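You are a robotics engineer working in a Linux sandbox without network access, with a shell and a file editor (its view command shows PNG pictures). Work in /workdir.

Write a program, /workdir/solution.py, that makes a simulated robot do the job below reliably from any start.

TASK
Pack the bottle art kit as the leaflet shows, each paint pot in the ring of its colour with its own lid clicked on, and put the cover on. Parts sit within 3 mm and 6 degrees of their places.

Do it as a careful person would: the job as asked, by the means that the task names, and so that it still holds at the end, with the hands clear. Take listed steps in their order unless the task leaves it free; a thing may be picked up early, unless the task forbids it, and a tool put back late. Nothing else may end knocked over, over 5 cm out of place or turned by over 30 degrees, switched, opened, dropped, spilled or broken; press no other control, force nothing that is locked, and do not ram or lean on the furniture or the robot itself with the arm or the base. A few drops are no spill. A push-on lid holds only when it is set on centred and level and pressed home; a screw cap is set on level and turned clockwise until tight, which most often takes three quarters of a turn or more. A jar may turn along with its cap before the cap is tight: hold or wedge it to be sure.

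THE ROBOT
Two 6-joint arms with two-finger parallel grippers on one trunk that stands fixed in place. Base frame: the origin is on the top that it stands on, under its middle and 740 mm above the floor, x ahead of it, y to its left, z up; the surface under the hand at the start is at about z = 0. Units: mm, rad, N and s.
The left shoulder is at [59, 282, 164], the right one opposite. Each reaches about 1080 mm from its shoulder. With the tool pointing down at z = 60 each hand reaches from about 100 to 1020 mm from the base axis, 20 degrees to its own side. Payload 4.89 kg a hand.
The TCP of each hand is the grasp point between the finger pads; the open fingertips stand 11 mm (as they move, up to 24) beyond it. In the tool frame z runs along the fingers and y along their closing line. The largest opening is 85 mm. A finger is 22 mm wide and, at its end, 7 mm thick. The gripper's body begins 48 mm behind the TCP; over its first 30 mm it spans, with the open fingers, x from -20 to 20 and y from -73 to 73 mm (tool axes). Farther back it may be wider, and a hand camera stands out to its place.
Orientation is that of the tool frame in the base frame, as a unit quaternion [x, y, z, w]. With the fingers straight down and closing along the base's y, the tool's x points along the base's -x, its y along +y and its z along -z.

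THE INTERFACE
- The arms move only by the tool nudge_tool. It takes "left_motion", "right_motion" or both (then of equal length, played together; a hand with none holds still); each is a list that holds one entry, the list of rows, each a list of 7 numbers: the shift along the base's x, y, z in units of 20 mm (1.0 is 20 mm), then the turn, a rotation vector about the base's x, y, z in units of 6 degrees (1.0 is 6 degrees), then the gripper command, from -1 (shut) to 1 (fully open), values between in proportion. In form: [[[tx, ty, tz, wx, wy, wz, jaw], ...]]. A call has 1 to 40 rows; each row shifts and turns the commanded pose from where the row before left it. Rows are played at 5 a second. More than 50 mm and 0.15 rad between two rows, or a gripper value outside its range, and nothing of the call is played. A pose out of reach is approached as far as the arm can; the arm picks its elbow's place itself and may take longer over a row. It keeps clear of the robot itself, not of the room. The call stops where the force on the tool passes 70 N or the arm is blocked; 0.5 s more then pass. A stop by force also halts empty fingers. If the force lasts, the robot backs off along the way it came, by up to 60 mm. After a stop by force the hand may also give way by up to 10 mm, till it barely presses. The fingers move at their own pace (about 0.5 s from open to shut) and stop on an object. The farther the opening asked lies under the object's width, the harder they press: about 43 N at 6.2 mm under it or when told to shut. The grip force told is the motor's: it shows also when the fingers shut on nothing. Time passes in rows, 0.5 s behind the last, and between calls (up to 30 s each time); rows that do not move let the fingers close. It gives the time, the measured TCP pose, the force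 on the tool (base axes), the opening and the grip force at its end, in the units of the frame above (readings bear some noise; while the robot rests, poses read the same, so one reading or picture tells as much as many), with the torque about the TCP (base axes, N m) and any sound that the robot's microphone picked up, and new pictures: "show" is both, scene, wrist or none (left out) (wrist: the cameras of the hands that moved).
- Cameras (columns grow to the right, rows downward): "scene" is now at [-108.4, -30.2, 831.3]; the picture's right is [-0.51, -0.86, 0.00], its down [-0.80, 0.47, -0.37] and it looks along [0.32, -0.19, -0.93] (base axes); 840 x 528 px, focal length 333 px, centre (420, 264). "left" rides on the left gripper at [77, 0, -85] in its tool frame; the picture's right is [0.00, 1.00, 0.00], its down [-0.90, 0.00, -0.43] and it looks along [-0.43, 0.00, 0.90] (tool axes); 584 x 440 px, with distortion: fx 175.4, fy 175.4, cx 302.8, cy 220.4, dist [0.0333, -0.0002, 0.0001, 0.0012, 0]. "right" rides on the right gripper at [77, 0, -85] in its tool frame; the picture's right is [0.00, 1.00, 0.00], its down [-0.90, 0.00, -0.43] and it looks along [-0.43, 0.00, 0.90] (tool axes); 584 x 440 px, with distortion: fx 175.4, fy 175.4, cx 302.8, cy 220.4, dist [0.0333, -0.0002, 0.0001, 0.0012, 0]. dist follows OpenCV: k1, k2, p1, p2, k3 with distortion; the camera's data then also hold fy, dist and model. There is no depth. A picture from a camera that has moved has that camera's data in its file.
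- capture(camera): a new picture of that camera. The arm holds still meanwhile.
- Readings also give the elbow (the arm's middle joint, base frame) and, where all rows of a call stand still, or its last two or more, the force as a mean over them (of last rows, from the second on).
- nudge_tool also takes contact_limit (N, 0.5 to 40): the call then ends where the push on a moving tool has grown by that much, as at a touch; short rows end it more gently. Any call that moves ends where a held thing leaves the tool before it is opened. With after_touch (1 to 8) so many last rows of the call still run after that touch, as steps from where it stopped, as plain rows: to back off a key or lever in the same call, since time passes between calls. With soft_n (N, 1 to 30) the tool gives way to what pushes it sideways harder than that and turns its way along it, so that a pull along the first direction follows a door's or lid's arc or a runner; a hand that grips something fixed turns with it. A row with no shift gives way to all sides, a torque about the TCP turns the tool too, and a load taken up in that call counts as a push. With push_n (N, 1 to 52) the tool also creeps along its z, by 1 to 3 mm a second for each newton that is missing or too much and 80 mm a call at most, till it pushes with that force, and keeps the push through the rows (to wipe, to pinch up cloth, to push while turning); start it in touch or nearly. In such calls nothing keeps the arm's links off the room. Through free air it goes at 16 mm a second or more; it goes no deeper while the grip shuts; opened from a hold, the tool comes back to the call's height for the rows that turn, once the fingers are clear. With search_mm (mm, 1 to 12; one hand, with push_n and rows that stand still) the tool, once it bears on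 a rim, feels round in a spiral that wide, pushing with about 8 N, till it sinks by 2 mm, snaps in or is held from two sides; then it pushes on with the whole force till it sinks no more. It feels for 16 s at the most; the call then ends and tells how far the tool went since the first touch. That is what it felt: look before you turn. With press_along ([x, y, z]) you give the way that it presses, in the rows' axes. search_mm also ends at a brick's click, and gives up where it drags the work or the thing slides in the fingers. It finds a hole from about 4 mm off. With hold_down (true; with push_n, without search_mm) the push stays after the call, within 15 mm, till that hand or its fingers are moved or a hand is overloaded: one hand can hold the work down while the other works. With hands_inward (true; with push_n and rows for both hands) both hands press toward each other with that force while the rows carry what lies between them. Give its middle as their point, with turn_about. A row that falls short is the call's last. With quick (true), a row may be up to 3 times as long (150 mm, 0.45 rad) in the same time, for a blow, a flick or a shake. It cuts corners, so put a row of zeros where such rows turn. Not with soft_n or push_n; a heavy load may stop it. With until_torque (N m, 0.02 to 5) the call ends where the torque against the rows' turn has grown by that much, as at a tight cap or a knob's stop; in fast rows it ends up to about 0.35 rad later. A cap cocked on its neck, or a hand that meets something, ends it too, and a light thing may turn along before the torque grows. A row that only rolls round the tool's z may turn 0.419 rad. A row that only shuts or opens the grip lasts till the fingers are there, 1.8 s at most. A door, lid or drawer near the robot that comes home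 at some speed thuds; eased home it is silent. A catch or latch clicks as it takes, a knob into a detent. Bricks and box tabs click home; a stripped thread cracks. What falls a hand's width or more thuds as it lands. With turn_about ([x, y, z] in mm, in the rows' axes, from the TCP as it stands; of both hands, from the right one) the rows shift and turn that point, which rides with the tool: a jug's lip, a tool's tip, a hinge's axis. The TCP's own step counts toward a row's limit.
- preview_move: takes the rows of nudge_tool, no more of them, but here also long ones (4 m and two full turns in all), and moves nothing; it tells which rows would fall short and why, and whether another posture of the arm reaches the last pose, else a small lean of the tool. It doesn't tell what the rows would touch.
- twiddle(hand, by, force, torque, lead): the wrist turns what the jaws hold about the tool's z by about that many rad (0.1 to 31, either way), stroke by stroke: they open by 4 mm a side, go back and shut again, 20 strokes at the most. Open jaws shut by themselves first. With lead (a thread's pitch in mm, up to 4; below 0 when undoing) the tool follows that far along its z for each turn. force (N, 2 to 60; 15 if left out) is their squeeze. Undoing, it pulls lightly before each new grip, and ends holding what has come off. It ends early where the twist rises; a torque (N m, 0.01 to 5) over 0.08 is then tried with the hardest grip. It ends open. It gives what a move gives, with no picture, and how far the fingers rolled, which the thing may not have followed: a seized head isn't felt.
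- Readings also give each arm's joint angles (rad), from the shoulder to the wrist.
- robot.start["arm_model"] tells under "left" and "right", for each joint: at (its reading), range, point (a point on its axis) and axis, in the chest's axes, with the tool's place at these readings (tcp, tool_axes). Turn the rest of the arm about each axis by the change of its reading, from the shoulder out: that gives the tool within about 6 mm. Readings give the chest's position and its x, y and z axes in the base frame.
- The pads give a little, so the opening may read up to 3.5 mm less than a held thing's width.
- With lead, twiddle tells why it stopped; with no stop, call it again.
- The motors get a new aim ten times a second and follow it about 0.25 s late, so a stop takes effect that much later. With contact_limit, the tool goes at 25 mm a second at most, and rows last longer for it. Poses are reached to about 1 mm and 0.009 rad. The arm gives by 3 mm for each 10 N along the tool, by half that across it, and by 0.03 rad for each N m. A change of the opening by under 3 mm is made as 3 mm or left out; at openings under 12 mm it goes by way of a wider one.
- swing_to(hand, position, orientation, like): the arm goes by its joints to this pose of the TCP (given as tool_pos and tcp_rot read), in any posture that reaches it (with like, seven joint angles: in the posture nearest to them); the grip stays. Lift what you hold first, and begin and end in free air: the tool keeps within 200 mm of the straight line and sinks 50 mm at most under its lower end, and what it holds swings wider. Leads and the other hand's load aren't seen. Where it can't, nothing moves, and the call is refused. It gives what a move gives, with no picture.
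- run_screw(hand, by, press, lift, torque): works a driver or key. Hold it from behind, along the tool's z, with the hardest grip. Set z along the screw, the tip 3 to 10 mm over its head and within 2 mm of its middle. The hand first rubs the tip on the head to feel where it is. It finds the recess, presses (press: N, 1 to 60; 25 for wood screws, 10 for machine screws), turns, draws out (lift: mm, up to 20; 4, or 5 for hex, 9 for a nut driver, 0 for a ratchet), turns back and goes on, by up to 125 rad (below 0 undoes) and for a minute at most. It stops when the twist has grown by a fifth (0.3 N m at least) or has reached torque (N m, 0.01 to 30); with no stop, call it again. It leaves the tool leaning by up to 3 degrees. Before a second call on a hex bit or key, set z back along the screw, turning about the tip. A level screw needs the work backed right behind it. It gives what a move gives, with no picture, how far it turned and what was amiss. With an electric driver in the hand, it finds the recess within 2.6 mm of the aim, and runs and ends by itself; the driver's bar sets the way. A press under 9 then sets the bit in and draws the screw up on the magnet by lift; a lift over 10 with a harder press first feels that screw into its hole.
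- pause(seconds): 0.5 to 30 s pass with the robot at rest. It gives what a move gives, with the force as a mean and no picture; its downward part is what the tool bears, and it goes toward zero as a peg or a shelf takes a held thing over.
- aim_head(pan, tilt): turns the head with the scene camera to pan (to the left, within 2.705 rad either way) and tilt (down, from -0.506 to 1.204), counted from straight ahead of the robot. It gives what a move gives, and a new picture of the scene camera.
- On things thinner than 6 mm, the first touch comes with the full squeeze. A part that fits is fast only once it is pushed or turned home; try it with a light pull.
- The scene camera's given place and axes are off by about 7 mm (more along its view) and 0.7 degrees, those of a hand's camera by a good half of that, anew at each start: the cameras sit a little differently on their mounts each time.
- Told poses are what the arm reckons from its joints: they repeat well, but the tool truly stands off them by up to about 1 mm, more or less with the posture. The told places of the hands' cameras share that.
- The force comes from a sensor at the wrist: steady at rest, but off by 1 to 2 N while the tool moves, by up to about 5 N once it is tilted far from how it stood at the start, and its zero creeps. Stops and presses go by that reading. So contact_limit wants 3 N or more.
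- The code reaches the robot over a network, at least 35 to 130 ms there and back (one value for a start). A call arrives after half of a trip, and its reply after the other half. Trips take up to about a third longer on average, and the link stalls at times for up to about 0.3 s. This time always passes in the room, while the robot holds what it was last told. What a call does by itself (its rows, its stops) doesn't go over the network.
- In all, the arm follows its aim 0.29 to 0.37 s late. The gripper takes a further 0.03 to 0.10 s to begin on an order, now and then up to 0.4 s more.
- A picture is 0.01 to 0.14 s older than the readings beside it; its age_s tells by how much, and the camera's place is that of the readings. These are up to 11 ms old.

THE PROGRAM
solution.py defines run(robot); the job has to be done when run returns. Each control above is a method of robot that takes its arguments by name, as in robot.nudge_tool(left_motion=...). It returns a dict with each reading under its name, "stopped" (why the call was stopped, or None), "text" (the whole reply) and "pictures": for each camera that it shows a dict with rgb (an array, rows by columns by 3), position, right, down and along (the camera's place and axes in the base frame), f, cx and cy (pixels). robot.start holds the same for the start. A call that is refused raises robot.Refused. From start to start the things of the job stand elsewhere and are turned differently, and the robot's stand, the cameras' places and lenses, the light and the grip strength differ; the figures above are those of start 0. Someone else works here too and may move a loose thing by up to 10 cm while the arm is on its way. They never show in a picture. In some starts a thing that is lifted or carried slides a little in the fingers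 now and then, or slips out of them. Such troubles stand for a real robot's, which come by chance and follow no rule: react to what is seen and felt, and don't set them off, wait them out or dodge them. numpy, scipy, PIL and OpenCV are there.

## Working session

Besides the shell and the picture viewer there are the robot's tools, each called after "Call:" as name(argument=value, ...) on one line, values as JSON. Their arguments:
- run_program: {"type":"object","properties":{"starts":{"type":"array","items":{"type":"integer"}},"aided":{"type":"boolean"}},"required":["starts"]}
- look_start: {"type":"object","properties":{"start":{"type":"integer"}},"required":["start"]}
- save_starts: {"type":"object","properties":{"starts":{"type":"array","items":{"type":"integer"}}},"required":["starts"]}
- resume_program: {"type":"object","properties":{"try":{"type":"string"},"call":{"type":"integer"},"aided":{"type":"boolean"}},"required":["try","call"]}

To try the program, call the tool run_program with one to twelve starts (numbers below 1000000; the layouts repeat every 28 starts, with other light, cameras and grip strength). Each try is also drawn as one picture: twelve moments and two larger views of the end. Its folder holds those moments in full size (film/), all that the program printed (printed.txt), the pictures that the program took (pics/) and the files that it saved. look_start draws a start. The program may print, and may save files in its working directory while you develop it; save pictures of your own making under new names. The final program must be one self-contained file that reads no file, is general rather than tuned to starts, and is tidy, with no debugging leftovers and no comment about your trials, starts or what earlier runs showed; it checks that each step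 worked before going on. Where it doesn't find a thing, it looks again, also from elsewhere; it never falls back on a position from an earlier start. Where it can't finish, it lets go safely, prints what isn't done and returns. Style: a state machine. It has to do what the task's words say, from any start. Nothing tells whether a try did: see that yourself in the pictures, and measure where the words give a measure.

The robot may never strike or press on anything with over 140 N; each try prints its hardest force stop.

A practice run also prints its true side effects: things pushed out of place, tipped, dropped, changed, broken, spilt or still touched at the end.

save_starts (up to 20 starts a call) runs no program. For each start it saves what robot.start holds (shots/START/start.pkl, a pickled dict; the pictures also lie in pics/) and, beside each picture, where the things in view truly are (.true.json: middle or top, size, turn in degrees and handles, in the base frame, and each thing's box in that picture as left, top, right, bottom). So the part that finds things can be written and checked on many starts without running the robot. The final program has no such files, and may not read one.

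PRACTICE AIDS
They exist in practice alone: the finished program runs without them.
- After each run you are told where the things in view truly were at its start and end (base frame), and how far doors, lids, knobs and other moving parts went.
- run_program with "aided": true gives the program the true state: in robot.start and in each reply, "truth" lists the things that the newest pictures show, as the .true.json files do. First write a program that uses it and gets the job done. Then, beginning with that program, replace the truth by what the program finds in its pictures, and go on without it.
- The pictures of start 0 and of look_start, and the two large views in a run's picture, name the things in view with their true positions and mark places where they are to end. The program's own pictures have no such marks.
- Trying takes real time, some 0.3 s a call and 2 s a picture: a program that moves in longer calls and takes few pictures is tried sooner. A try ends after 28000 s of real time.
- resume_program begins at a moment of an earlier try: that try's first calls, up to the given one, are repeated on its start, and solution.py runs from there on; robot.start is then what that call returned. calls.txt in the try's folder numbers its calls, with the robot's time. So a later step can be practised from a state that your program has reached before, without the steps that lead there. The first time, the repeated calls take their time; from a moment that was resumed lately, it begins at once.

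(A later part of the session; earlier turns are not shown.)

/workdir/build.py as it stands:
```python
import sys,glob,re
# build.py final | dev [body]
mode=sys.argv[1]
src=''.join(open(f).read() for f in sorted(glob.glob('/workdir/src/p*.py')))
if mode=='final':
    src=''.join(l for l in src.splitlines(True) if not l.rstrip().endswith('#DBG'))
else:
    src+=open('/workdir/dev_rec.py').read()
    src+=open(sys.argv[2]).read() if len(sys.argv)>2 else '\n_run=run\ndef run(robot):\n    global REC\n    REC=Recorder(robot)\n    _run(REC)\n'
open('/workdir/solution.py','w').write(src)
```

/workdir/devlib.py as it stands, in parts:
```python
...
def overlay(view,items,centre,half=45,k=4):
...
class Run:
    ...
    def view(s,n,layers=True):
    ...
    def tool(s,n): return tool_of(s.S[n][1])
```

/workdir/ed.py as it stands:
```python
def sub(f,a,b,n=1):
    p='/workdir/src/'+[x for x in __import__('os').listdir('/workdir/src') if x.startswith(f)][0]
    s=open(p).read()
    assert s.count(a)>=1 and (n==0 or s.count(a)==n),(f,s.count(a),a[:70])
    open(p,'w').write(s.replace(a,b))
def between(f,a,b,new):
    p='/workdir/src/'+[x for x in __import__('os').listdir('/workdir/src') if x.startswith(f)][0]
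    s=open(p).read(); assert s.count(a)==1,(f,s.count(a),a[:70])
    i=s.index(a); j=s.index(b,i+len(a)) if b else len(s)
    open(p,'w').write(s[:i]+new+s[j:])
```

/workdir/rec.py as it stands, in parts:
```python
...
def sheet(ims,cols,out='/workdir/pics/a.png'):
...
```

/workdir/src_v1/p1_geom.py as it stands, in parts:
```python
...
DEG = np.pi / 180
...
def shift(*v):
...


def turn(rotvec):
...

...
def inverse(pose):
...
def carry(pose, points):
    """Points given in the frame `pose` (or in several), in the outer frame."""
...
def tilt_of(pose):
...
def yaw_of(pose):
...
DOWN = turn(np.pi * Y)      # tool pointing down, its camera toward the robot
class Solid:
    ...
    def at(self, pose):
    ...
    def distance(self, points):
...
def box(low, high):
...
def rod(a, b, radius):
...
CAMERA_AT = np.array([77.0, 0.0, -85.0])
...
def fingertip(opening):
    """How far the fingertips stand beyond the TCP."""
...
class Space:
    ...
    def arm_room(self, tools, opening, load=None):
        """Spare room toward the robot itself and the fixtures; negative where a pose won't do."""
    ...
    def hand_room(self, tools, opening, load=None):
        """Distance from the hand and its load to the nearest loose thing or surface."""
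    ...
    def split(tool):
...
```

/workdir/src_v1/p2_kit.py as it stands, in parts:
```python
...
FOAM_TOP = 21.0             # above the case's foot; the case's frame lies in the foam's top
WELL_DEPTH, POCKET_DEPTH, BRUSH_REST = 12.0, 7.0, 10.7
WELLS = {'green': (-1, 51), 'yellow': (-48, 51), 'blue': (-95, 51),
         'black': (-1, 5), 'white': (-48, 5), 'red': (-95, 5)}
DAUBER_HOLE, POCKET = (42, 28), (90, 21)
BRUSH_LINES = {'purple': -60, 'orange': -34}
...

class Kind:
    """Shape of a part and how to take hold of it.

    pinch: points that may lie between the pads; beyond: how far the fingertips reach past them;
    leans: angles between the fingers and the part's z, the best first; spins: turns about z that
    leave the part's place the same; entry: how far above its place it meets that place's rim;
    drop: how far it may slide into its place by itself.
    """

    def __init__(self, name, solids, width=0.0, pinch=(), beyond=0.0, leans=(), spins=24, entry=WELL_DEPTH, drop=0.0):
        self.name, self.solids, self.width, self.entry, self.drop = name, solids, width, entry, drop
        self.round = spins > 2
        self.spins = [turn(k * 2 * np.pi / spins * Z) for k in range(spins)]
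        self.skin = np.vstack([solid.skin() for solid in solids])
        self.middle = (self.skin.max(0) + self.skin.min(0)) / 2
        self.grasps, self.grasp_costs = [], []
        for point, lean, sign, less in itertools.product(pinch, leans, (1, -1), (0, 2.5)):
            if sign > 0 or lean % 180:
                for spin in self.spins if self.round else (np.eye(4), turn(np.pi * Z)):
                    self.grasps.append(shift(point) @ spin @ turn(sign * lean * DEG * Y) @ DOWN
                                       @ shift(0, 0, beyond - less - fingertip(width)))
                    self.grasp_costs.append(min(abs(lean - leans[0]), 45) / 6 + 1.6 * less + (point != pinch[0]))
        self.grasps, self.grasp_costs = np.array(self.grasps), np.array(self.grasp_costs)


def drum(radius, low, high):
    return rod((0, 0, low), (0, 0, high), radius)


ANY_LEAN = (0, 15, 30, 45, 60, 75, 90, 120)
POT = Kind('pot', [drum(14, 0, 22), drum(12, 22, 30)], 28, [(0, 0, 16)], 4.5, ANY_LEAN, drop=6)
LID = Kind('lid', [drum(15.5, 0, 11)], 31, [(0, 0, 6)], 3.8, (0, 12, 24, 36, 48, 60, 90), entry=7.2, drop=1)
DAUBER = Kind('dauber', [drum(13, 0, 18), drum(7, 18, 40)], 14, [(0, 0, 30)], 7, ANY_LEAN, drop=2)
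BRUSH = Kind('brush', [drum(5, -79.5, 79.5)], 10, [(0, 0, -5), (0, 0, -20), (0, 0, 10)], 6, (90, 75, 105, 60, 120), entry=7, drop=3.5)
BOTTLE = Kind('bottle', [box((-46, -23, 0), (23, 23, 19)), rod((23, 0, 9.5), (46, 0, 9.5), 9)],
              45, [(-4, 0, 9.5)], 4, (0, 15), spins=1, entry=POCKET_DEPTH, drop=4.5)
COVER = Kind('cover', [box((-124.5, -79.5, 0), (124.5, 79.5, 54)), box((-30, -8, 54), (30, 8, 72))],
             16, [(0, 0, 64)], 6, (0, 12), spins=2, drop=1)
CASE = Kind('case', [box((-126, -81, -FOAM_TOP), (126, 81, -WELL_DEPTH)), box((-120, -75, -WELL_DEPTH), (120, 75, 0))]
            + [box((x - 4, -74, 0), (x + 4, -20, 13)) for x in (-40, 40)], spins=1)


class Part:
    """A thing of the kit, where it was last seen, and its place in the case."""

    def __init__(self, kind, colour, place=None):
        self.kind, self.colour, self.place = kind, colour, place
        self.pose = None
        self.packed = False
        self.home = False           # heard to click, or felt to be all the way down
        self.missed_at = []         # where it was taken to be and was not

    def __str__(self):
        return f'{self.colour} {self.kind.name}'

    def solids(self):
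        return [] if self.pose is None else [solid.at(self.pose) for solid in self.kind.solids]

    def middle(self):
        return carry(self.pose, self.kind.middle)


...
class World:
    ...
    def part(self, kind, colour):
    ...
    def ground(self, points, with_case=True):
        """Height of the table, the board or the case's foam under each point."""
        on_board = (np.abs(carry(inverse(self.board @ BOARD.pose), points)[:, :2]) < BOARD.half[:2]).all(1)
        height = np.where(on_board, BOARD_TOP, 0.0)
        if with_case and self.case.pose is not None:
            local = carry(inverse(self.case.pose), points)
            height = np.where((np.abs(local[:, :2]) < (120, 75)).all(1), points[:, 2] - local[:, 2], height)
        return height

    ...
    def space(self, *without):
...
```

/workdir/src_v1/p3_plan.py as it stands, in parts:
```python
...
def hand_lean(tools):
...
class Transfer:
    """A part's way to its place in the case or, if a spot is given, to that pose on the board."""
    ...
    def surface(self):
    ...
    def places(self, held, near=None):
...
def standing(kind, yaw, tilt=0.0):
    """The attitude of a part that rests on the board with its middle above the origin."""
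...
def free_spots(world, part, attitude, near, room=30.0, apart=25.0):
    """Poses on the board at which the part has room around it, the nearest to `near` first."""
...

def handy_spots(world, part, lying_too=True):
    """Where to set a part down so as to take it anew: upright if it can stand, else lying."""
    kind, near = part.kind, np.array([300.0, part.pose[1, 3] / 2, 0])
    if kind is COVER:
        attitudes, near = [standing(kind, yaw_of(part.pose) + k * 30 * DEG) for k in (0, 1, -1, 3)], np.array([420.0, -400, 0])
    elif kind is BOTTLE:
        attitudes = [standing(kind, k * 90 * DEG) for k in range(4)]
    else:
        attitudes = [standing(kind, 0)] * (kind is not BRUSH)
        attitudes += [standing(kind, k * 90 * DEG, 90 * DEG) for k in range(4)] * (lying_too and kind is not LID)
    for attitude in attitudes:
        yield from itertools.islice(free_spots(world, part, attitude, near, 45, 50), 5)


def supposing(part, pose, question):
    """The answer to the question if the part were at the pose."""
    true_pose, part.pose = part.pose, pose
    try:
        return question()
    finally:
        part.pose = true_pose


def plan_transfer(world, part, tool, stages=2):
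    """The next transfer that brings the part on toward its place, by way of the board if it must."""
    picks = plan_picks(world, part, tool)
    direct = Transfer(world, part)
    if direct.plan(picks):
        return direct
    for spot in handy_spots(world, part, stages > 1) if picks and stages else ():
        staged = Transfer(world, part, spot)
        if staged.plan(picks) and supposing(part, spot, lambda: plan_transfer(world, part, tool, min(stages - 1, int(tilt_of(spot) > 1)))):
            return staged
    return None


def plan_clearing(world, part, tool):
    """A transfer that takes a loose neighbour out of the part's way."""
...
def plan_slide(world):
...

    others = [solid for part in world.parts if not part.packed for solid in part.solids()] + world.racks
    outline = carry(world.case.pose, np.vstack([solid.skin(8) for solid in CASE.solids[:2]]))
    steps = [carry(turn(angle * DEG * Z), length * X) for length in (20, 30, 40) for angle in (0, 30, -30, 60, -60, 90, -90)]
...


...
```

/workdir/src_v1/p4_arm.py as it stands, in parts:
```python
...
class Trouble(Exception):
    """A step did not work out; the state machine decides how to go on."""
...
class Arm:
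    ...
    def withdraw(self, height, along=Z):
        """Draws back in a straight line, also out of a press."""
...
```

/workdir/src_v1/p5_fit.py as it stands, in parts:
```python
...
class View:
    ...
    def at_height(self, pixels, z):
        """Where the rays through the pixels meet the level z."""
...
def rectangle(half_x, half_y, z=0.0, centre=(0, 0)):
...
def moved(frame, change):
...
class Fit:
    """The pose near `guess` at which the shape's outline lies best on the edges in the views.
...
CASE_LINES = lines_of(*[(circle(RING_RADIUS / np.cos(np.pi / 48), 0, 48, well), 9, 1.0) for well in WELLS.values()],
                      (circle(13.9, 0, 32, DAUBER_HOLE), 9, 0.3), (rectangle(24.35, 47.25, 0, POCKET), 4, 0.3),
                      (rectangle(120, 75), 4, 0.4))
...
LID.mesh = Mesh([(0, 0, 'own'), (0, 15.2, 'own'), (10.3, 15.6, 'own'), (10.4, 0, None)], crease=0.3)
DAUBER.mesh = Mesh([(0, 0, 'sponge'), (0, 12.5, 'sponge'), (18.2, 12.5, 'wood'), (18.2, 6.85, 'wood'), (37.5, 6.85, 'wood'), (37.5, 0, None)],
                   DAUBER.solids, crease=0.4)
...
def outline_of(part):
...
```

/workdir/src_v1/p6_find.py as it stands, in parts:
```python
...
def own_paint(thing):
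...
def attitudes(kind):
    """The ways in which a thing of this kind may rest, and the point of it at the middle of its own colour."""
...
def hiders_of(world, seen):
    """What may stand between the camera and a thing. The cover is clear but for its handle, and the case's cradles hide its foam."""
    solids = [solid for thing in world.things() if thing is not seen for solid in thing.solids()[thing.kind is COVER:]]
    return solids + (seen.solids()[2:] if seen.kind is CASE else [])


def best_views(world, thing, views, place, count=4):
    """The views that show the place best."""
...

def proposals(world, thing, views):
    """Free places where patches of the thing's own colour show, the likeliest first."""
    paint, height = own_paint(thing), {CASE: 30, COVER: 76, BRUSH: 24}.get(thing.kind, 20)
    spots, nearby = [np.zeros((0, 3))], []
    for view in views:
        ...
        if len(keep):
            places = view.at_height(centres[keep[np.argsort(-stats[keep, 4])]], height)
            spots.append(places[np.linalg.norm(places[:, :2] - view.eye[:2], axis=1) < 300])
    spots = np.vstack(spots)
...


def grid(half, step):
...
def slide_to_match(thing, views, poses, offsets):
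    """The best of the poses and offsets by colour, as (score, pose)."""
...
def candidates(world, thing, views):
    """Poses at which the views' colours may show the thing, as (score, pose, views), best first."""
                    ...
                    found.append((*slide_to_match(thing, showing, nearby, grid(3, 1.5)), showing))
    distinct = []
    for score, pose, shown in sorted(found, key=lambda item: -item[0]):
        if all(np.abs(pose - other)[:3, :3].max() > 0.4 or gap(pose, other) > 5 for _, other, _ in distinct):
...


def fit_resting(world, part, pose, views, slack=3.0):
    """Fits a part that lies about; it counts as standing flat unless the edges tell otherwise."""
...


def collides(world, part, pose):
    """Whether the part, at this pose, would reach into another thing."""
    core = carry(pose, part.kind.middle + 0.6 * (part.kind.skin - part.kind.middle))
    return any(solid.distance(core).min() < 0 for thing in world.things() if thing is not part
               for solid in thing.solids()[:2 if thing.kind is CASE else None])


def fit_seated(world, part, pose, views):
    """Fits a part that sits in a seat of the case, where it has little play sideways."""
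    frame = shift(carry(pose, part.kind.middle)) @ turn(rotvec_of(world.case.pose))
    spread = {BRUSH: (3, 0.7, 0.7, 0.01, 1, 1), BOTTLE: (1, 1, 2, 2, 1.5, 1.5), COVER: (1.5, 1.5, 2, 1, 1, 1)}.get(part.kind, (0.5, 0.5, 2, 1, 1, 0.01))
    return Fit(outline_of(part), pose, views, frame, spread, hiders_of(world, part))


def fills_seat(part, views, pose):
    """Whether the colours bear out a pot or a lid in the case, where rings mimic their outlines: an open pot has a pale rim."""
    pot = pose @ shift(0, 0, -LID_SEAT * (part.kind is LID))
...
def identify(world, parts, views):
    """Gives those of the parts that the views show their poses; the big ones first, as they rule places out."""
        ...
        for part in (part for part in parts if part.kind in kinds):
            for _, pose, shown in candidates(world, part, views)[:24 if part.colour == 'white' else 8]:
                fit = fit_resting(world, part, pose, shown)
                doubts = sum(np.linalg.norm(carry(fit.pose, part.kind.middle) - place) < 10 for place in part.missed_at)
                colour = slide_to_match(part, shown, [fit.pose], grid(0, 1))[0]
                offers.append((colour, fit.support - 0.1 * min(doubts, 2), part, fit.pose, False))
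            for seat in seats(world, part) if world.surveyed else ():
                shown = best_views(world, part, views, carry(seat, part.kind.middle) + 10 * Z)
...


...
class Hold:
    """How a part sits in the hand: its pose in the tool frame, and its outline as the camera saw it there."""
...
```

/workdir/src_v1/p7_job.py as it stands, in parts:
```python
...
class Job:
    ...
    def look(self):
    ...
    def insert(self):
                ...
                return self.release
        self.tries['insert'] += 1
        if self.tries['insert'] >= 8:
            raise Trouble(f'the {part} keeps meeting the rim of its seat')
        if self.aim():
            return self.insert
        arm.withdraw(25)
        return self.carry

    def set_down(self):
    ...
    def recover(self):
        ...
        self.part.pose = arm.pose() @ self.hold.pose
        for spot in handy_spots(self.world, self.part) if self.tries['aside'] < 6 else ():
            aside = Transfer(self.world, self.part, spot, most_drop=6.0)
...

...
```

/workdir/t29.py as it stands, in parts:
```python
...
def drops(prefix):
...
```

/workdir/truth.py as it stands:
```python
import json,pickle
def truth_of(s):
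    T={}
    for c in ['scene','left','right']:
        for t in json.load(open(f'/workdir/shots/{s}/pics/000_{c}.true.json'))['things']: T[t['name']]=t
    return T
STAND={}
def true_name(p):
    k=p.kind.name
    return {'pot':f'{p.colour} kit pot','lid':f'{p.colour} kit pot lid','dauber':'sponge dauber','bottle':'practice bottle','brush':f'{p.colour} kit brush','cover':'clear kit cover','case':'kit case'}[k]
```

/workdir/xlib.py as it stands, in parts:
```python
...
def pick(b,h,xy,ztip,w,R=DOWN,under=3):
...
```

```bash
cd /workdir && python3 - <<'E'
from ed import *
between('p2','class Kind:','class Part:','''class Kind:
    """Shape of a part and how to take hold of it.

    spins: turns about z that leave the part's place the same; entry: how far above its place it
    meets that place's rim; drop: how far it may slide into its place by itself.
    """

    def __init__(self, name, solids, width=0.0, spins=24, entry=WELL_DEPTH, drop=0.0):
        self.name, self.solids, self.width, self.entry, self.drop = name, solids, width, entry, drop
        self.round = spins > 2
        self.spins = [turn(k * 2 * np.pi / spins * Z) for k in range(spins)]
        self.skin = np.vstack([solid.skin() for solid in solids])
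        self.middle = (self.skin.max(0) + self.skin.min(0)) / 2
        self.grasps, self.grasp_costs = np.zeros((0, 4, 4)), np.zeros(0)

    def add_grasps(self, pinch, beyond, leans, cost=0.0, edge=0.0):
        """pinch: the point between the pads; beyond: how far the fingertips reach past it; leans: angles between
        the fingers and the part's z, the best first; edge: how far the point lies beside the pads' middle.
        """
        for lean, sign, less in itertools.product(leans, (1, -1), (0, 2.5)):
            if sign > 0 or lean % 180:
                hand = turn(sign * lean * DEG * Y) @ DOWN @ shift(sign * edge, 0, beyond - less - fingertip(self.width))
                grasps = [shift(pinch) @ spin @ hand for spin in (self.spins if self.round else (np.eye(4), turn(np.pi * Z)))]
                self.grasps = np.concatenate([self.grasps, grasps])
                self.grasp_costs = np.r_[self.grasp_costs, [cost + min(abs(lean - leans[0]), 45) / 6 + 1.6 * less] * len(grasps)]


def drum(radius, low, high):
    return rod((0, 0, low), (0, 0, high), radius)


def foam():
    """The case's foam, as the blocks around and under the bottle's pocket."""
    (left, near), (right, far) = np.subtract(POCKET, POCKET_HALF), np.add(POCKET, POCKET_HALF)
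    return [box((x0, y0, -WELL_DEPTH), (x1, y1, top)) for x0, y0, x1, y1, top in (
        (-120, -75, left, 75, 0), (right, -75, 120, 75, 0), (0, -75, 120, near, 0), (0, far, 120, 75, 0), (0, -75, 120, 75, -POCKET_DEPTH))]


POT = Kind('pot', [drum(14, 0, 22), drum(12, 22, 30)], 28, drop=6)
LID = Kind('lid', [drum(15.5, 0, 11)], 31, entry=7.2, drop=1)
DAUBER = Kind('dauber', [drum(13, 0, 18), drum(7, 18, 40)], 14, drop=2)
BRUSH = Kind('brush', [drum(5, -79.5, 79.5)], 10, entry=7, drop=3.5)
BOTTLE = Kind('bottle', [box((-46, -23, 0), (23, 23, 19)), rod((23, 0, 9.5), (46, 0, 9.5), 9)], 45, 1, POCKET_DEPTH, 4.5)
COVER = Kind('cover', [box((-124.5, -79.5, 0), (124.5, 79.5, 54)), box((-30, -8, 54), (30, 8, 72))], 16, 2, drop=1)
CASE_BODY = [box((-126, -81, -FOAM_TOP), (126, 81, -WELL_DEPTH))] + foam()
CRADLES = [box((x - 4, -74, 0), (x + 4, -20, 13)) for x in (-40, 40)]
CASE = Kind('case', CASE_BODY + CRADLES, spins=1)

POT.add_grasps((0, 0, 16), 4.5, (0, 15, 30, 45, 60, 75, 90, 120))
LID.add_grasps((0, 0, 6), 3.8, (0, 12, 24, 36, 48, 60, 90))
DAUBER.add_grasps((0, 0, 30), 7, (0, 15, 30, 45, 60, 75, 90, 120))
for along, dearer in ((-5, 0), (-20, 1), (10, 1)):
    BRUSH.add_grasps((0, 0, along), 6, (90, 75, 105, 60, 120), dearer)
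BOTTLE.add_grasps((-4, 0, 9.5), 4, (0, 15, 30))
COVER.add_grasps((0, 0, 64), 6, (0, 12))
POT.add_grasps((0, 0, 10), 4.5, (180, 165, 150, 135, 120), 4)         # these three are for parts that lie upside down
LID.add_grasps((0, 0, 3), 4.5, (180, 165, 150), 4)
LID.add_grasps((0, 0, 2), 3, (135, 120), 6, edge=-5)


''')
sub('p2',"DAUBER_HOLE, POCKET = (42, 28), (90, 21)","DAUBER_HOLE, POCKET, POCKET_HALF = (42, 28), (90, 21), (24.35, 47.25)")
sub('p5',"rectangle(24.35, 47.25, 0, POCKET)","rectangle(*POCKET_HALF, 0, POCKET)")
sub('p2','''"""Height of the table, the board or the case's foam under each point."""''','''"""Height of the table, the board, the case's foam or its pocket under each point."""''')
sub('p2','''            height = np.where((np.abs(local[:, :2]) < (120, 75)).all(1), points[:, 2] - local[:, 2], height)
''','''            level = points[:, 2] - local[:, 2] - POCKET_DEPTH * (np.abs(local[:, :2] - POCKET) < POCKET_HALF).all(1)
            height = np.where((np.abs(local[:, :2]) < (120, 75)).all(1), level, height)
''')
sub('p3',"for solid in CASE.solids[:2]]","for solid in CASE_BODY]")
sub('p6',"(seen.solids()[2:] if seen.kind is CASE else [])","[cradle.at(seen.pose) for cradle in CRADLES if seen.kind is CASE]")
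between('p6','def collides(','def fit_seated(','''def collides(world, part, pose):
    """Whether the part, at this pose, would reach into another thing."""
    core = carry(pose, part.kind.middle + 0.6 * (part.kind.skin - part.kind.middle))
    local = carry(inverse(world.case.pose), core)
    beside_wells = np.linalg.norm(local[:, None, :2] - [*WELLS.values(), DAUBER_HOLE], axis=2).min(1) > 15
    return (any((solid.distance(local[beside_wells]) < 0).any() for solid in CASE_BODY)
            or any(solid.distance(core).min() < 0 for other in world.parts if other is not part for solid in other.solids()))


def floats(world, part, pose):
    """Whether the part, at this pose, would have nothing to lie on."""
    skin = carry(pose, np.vstack([solid.skin(6) for solid in part.kind.solids]))
    return min(solid.distance(skin).min() for solid in world.space(part).loose) > 3.5


''')
sub('p6','''def proposals(world, thing, views):
    """Free places where patches of the thing's own colour show, the likeliest first."""
    paint, height = own_paint(thing), {CASE: 30, COVER: 76, BRUSH: 24}.get(thing.kind, 20)
''','''def proposals(world, thing, views, rises=(0,)):
    """Free places where patches of the thing's own colour show, the likeliest first; at its usual height, plus the rises."""
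    paint, height = own_paint(thing), {CASE: 30, COVER: 76, BRUSH: 24}.get(thing.kind, 20)
''')
sub('p6','''            places = view.at_height(centres[keep[np.argsort(-stats[keep, 4])]], height)
''','''            places = np.vstack([view.at_height(centres[keep[np.argsort(-stats[keep, 4])]], height + rise) for rise in rises])
''')
sub('p6','''def fit_resting(''','''def tumbles(kind):
    """Attitudes in which a part may have come to lie on other things after a fall."""
    tilts = {LID: (0, 30, 60, 90), BRUSH: (76, 90, 104), BOTTLE: (0, 35), COVER: (0, 15)}.get(kind, range(0, 181, 30))
    for tilt in tilts:
        count = 40 if kind is BRUSH else max(round(12 * np.sin(tilt * DEG)), 1)
        for k, yaw in itertools.product(range(count), range(0, 1 if kind.round else 360 // len(kind.spins), 30)):
            yield turn(k * 2 * np.pi / count * Z) @ turn(tilt * DEG * Y) @ turn(yaw * DEG * Z)


def cube(half, step):
    return np.vstack([grid(half, step) + z * Z for z in np.arange(-half, half + 0.01, step)])


def tumbled_fits(world, part, views):
    """Fits of a part that may lie any way and at any height, as (fit, views)."""
    kind, anchor = part.kind, np.array(attitudes(part.kind)[1])
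    found = []
    for place in proposals(world, part, views, range(-6, 50, 8))[:12]:
        shown = best_views(world, part, views, place)
        if len(shown) > 1:
            poses = [shift(place) @ attitude @ shift(-anchor) for attitude in tumbles(kind)]
            matches = [(*slide_to_match(part, shown, [pose], cube(8, 4)), shown) for pose in poses]
            found += sorted(matches, key=lambda match: -match[0])[:8]
    for _, pose, shown in most_distinct(found)[:14]:
        for angle in np.array((12, 12, 7, 7, 4)) / (1 + (kind is BRUSH)):
            middle = shift(carry(pose, anchor))
            rocked = [moved(middle, np.r_[0, 0, 0, angle * DEG * axis]) @ pose for axis in (0 * X, X, -X, Y, -Y, Z, -Z)]
            pose = slide_to_match(part, shown, rocked, cube(1.5, 1.5))[1]
        frame = shift(carry(pose, kind.middle))
        fit = Fit(outline_of(part), pose, shown, frame, (4, 4, 4, 12, 12, 12), hiders_of(world, part), (5, 4, 4, 3, 3, 2, 2, 1.5, 1.5))
        if not floats(world, part, fit.pose):
            yield fit, shown


def fit_resting(''')
sub('p6','''    distinct = []
    for score, pose, shown in sorted(found''','''    return most_distinct(found)


def most_distinct(found):
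    """Of (score, pose, views) that are alike, the best; best first."""
    distinct = []
    for score, pose, shown in sorted(found''')
sub('p6','''            for _, pose, shown in candidates(world, part, views)[:24 if part.colour == 'white' else 8]:
                fit = fit_resting(world, part, pose, shown)
                doubts = sum(np.linalg.norm(carry(fit.pose, part.kind.middle) - place) < 10 for place in part.missed_at)
                colour = slide_to_match(part, shown, [fit.pose], grid(0, 1))[0]
                offers.append((colour, fit.support - 0.1 * min(doubts, 2), part, fit.pose, False))
''','''            fits = [(fit_resting(world, part, pose, shown), shown, 0.0)
                    for _, pose, shown in candidates(world, part, views)[:24 if part.colour == 'white' else 8]]
            fits += [(fit, shown, 0.08) for fit, shown in tumbled_fits(world, part, views)] if part.missed_at else []
            for fit, shown, handicap in fits:
                doubts = sum(np.linalg.norm(carry(fit.pose, part.kind.middle) - place) < 10 for place in part.missed_at)
                colour = slide_to_match(part, shown, [fit.pose], grid(0, 1))[0]
                offers.append((colour, fit.support - handicap - 0.1 * min(doubts, 2), part, fit.pose, False))
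''')
E
cat > t30.py <<'E'
from t29 import *
import time
k,m=int(sys.argv[-2]),int(sys.argv[-1]); only=sys.argv[2].split(',') if len(sys.argv)>4 else None
for i,(run,r,n,ns,w,p,t,f) in enumerate(drops(sys.argv[1])):
    if only and f'{run.split("start")[1]}:{n}' not in only or i%m!=k: continue
    V=[r.view(x) for x in ns]; p.pose=None; p.missed_at=[np.zeros(3)]
    t0=time.time(); identify(w,[p],V); dt=time.time()-t0
    c=np.array(t['centre'],float) if t else w.case.pose[:3,3]
    O=sorted(w.offers,key=lambda o:-o[0]-1.5*o[1])
    def err(pose): return np.linalg.norm(carry(pose,p.kind.middle)-c)
    wrong=next((o for o in O if err(o[3])>8 and (o[4] or not collides(w,p,o[3]))),None)
    o=next((o for o in O if o[3] is p.pose),None)
    pl=None
    if o:
        tr=plan_transfer(w,p,r.tool(ns[-1])) or plan_clearing(w,p,r.tool(ns[-1]))
        pl=tr and (f'{tr.part} ' if tr.part is not p else '')+('direct' if tr.spot is None else f'spot{tilt_of(tr.spot)/DEG:.0f}')
    print(run[4:],n,p,'tilt',t and t['tilt'],'->', f'{tilt_of(p.pose)/DEG:.0f} err {err(p.pose):.1f} col {o[0]:.2f} sup {o[1]:.2f}' if o else 'NONE', f'| wrong {wrong[0]:.2f} {wrong[1]:.2f}' if wrong else '',f'{dt:.0f}s',pl,flush=True)
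    v=(best_views(w,p,V,c) or V)[0]
    cv2.imwrite(f'pics/d_{run}_{n:03d}.png',overlay(v,[(outline_of(p),p.pose,hiders_of(w,p))] if o else [],c,45,3))
E
cat par.sh; (python3 t30.py 025 0 2 > a.txt 2>&1 & python3 t30.py 025 1 2 > b.txt 2>&1; wait); sort a.txt b.txt
```

```text
export OMP_NUM_THREADS=1 OPENBLAS_NUM_THREADS=1
(timeout 570 python3 "$1" 0 "${@:2}" > a.txt 2>&1 & timeout 570 python3 "$1" 1 "${@:2}" > b.txt 2>&1; wait); cat a.txt b.txt
start33 124 blue pot tilt 90 -> 91 err 0.8 col 0.92 sup 0.94 | wrong 0.00 0.63 3s direct
start33 181 yellow lid tilt 0 -> 0 err 0.2 col 0.81 sup 0.77 | wrong 0.00 0.50 3s direct
start33 219 blue lid tilt 0 -> 0 err 0.5 col 0.95 sup 0.71 | wrong 0.00 0.48 3s direct
start33 257 black pot tilt 180 -> 177 err 1.8 col 0.56 sup 0.71 | wrong 0.50 0.49 8s spot90
start33 48 green pot tilt 90 -> 91 err 0.8 col 0.88 sup 0.87 | wrong 0.00 0.52 4s spot0
start33 92 yellow pot tilt 0 -> 0 err 0.4 col 0.73 sup 0.85 | wrong 0.00 0.45 6s direct
start41 47 green pot tilt 0 -> 0 err 0.2 col 0.78 sup 0.87 | wrong 0.00 0.52 7s direct
start41 79 yellow pot tilt 90 -> 91 err 0.3 col 0.90 sup 0.95 | wrong 0.00 0.48 7s spot0
start43 112 yellow lid tilt 0 -> 7 err 1.5 col 0.97 sup 0.76 | wrong 0.00 0.50 3s direct
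start44 77 yellow pot tilt 145 -> 145 err 0.8 col 0.62 sup 0.74 | wrong 0.33 0.39 6s spot90
start49 290 white bottle tilt 45 -> 44 err 1.1 col 0.97 sup 0.88 | wrong 0.77 0.51 13s None
start53 123 green lid tilt 0 -> 0 err 0.7 col 0.88 sup 0.70 | wrong 0.00 0.42 3s direct
start53 175 yellow lid tilt 141 -> 38 err 1.1 col 0.97 sup 0.90 | wrong 0.00 0.48 4s direct
start53 62 yellow pot tilt 66 -> 66 err 1.5 col 0.81 sup 0.66 | wrong 0.64 0.37 6s direct
```

```bash
cd /workdir && cat > t31.py <<'E'
from t29 import *
run,r,n,ns,w,p,t,f=next(d for d in drops('025_start49'))
V=[r.view(x) for x in ns]; p.pose=None; p.missed_at=[np.zeros(3)]
identify(w,[p],V)
print(inverse(w.case.pose)@p.pose)
tools=p.pose@p.kind.grasps
sp=w.space(p)
for tl in tools: print(hand_lean(tl[None]).round(),tl[2,1].round(2),sp.hand_room(tl[None],55),sp.arm_room(tl[None],55))
sheet([overlay(v,[(outline_of(p),p.pose,hiders_of(w,p))],p.middle(),70,2) for v in V],4)
E
python3 t31.py | cut -c1-90 | head -16
```

```text
[[  0.1   -0.71  -0.69  38.07]
 [  0.98   0.21  -0.07 -13.89]
 [  0.19  -0.67   0.72  19.5 ]
 [  0.     0.     0.     1.  ]]
[44.] -0.67 [-5.29] [42.41]
[44.] 0.67 [-5.29] [42.41]
[44.] -0.67 [-4.6] [42.62]
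[44.] 0.67 [-4.6] [42.62]
[42.] -0.67 [-4.02] [57.99]
[50.] 0.67 [-4.63] [26.04]
[42.] -0.67 [-5.13] [58.16]
[50.] 0.67 [-3.73] [26.29]
[50.] -0.67 [-4.63] [26.04]
[42.] 0.67 [-4.02] [57.99]
[50.] -0.67 [-3.73] [26.29]
[42.] 0.67 [-5.13] [58.16]
```

View /workdir/pics/a.png

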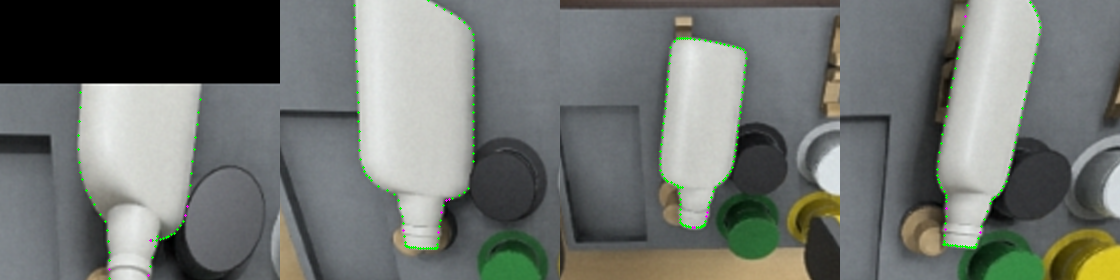

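```bash
cd /workdir && grep -n "kind.width\|\.grasps\|grasp_costs\|Pick(" src/*.py t_plan.py | grep -v "^src/p2" | cut -c1-170
```

```text
src/p3_plan.py:43:    opening = kind.width + 5
src/p3_plan.py:68:    tools = part.pose @ kind.grasps
src/p3_plan.py:70:    tools, grasps = tools[keep], kind.grasps[keep]
src/p3_plan.py:74:    base = kind.grasp_costs[keep] + 0.25 * roll + 5 * np.abs(tools[:, 2, 1])
src/p3_plan.py:80:            cost = base + penalty + extra + rate_columns(space, tools, alongs, (0, 4.5, 18, 35, LOOK_HEIGHT), kind.width + spare)
src/p3_plan.py:81:            picks += [Pick(cost[i], grasps[i], tools[i], alongs[i], kind.width + spare) for i in np.flatnonzero(np.isfinite(cost))]
src/p3_plan.py:231:        return all(any(Transfer(bare, part).places(inverse(grasp)) for grasp in part.kind.grasps[::3 + 21 * (part.kind in (POT, LID))])
src/p6_find.py:428:        self.pads = shift(0, 0, fingertip(part.kind.width) - 6)
src/p7_job.py:45:        return plan_route(self.world.space(self.part), self.arm.pose(), goal, kind.width, carry(self.hold.pose, kind.skin))
src/p7_job.py:75:        return self.hold is not None and abs(self.arm.width - self.part.kind.width) < 3.5
src/p7_job.py:252:        self.arm.opening = max(pick.opening, part.kind.width + 18)
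src/p7_job.py:283:        arm.set_opening(max(part.kind.width - 14, 0))
src/p7_job.py:291:        upward = np.isfinite(rate_columns(self.world.space(part), tool[None], Z, (0, 18, 35, LOOK_HEIGHT), part.kind.width)[0])
src/p7_job.py:354:        arm.set_opening(part.kind.width + 5)
src/p7_job.py:356:        if arm.width < part.kind.width + 2:
src/p7_job.py:357:            arm.set_opening(part.kind.width + 7)
src/p7_job.py:390:        arm.opening = part.kind.width + 18
src/p7_job.py:421:            arm.set_opening(max(arm.width, self.part.kind.width) + 5)
t_plan.py:27:        r2=plan_route(w.space(q),raised(k.tool,LOOK_HEIGHT,k.along),raised(pl[0][1],ABOVE_PLACE,T.surface()[:3,2]),q.kind.width,carry(held,q.kind.skin))
t_plan.py:28:        if r1 is None or r2 is None or k.cost+pl[0][0]>8 or T.spot is not None: out.append(f"{q.colour[:3]}{q.kind.name[0]} l{hand_lean(k.tool[None])[0]:.0f}
```

```bash
cd /workdir && python3 - <<'E'
from ed import *
between('p3','def handy_spots(','def supposing(','''def handy_spots(world, part, tilts):
    """Where to set a part down so as to take it anew; a round one at those of the tilts at which it can rest."""
    kind, near = part.kind, np.array([300.0, part.pose[1, 3] / 2, 0])
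    if kind is COVER:
        attitudes, near = [standing(kind, yaw_of(part.pose) + k * 30 * DEG) for k in (0, 1, -1, 3)], np.array([420.0, -400, 0])
    elif kind is BOTTLE:
        attitudes = [standing(kind, k * 90 * DEG) for k in range(4)]
    else:
        possible = {BRUSH: (90,), DAUBER: (0, 90), LID: (0, 90, 180) if tilt_of(part.pose) > 60 * DEG else (0,)}.get(kind, tilts)
        attitudes = [standing(kind, k * 90 * DEG, tilt * DEG) for tilt in tilts if tilt in possible for k in range(4 if tilt == 90 else 1)]
    for attitude in attitudes:
        yield from itertools.islice(free_spots(world, part, attitude, near, 45, 50), 5)


''')
sub('p3','''    for spot in handy_spots(world, part, stages > 1) if picks and stages else ():
        staged = Transfer(world, part, spot)
''','''    for spot in handy_spots(world, part, (0, 90)[:stages]) if picks else ():
        staged = Transfer(world, part, spot, 6.0 if part.kind is LID and tilt_of(part.pose) > 1 > tilt_of(spot) else 1.0)
''')
sub('p7','handy_spots(self.world, self.part) if','handy_spots(self.world, self.part, (0, 90, 180)) if')
sub('p7','''        self.tries['insert'] += 1
        if self.tries['insert'] >= 8:
''','''        self.tries['insert'] += 1
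        if self.tries['insert'] >= 6 and part.kind is LID and part.missed_at:
            arm.withdraw(40, self.transfer.surface()[:3, 2])
            self.hold = Hold(self.world, part, self.look(), self.hold.pose @ LID_TURNED_OVER)
            self.tries['aside'] += 1
            raise Trouble(f'the {part} does not sink onto its pot, and is taken to be upside down')
        if self.tries['insert'] >= 8:
''')
sub('p5','''DAUBER.mesh =''','''LID_TURNED_OVER = shift(0, 0, 10.4) @ turn(np.pi * X)
DAUBER.mesh =''')
E
cat > t32.py <<'E'
from t29 import *
import time
run,r,n,ns,w,p,t,f=next(d for d in drops('025_start53') if d[2]==175)
tool=r.tool(ns[-1])
for kind,tilt in ((LID,180),(POT,180)):
  if kind is POT: p.pose=None; p=w.part(POT,'red'); p.packed=False
  p.pose=None; p.pose=next(free_spots(w,p,standing(kind,0,tilt*DEG),np.array([380.,0,0])))
  for step in range(4):
    t0=time.time(); T=plan_transfer(w,p,tool)
    if T is None: print('none',time.time()-t0); break
    pl=T.places(inverse(T.pick.grasp))[0]
    print(p,'tilt',round(tilt_of(p.pose)/DEG),p.middle().round(),'pick lean',hand_lean(T.pick.tool[None]).round(),'camz',carry(T.pick.tool,CAMERA_AT)[2].round(),'held',(inverse(T.pick.grasp)@np.r_[p.kind.middle,1])[:3].round(1),'place lean',hand_lean(pl[1][None]).round(),'drop',round(pl[2],1),'cost',round(T.pick.cost,1),f'{time.time()-t0:.1f}s')
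    if T.spot is None: break
    p.pose=T.spot
E
python3 t32.py
```

```text
yellow lid tilt 180 [384.  76.  14.] pick lean [45.] camz 41.0 held [ 7.5  0.  22.7] place lean [45.] drop 0.0 cost 6.1 2.5s
yellow lid tilt 90 [304. 116.  24.] pick lean [54.] camz 148.0 held [ 0.3  0.  19.8] place lean [36.] drop 0.0 cost 6.9 0.6s
red pot tilt 180 [384.  76.  24.] pick lean [60.] camz 142.0 held [ 0.9 -0.  18.4] place lean [30.] drop 0.0 cost 8.0 4.7s
red pot tilt 90 [304. 106.  23.] pick lean [45.] camz 151.0 held [ 0.7  0.  19.6] place lean [45.] drop 0.0 cost 7.7 1.8s
red pot tilt 0 [304. 106.  24.] pick lean [0.] camz 129.0 held [ 0.  -0.  19.9] place lean [0.] drop 1.6 cost 0.0 0.8s
```

```bash
cd /workdir && python3 build.py dev b_drop.py
```

```text
(no output)
```

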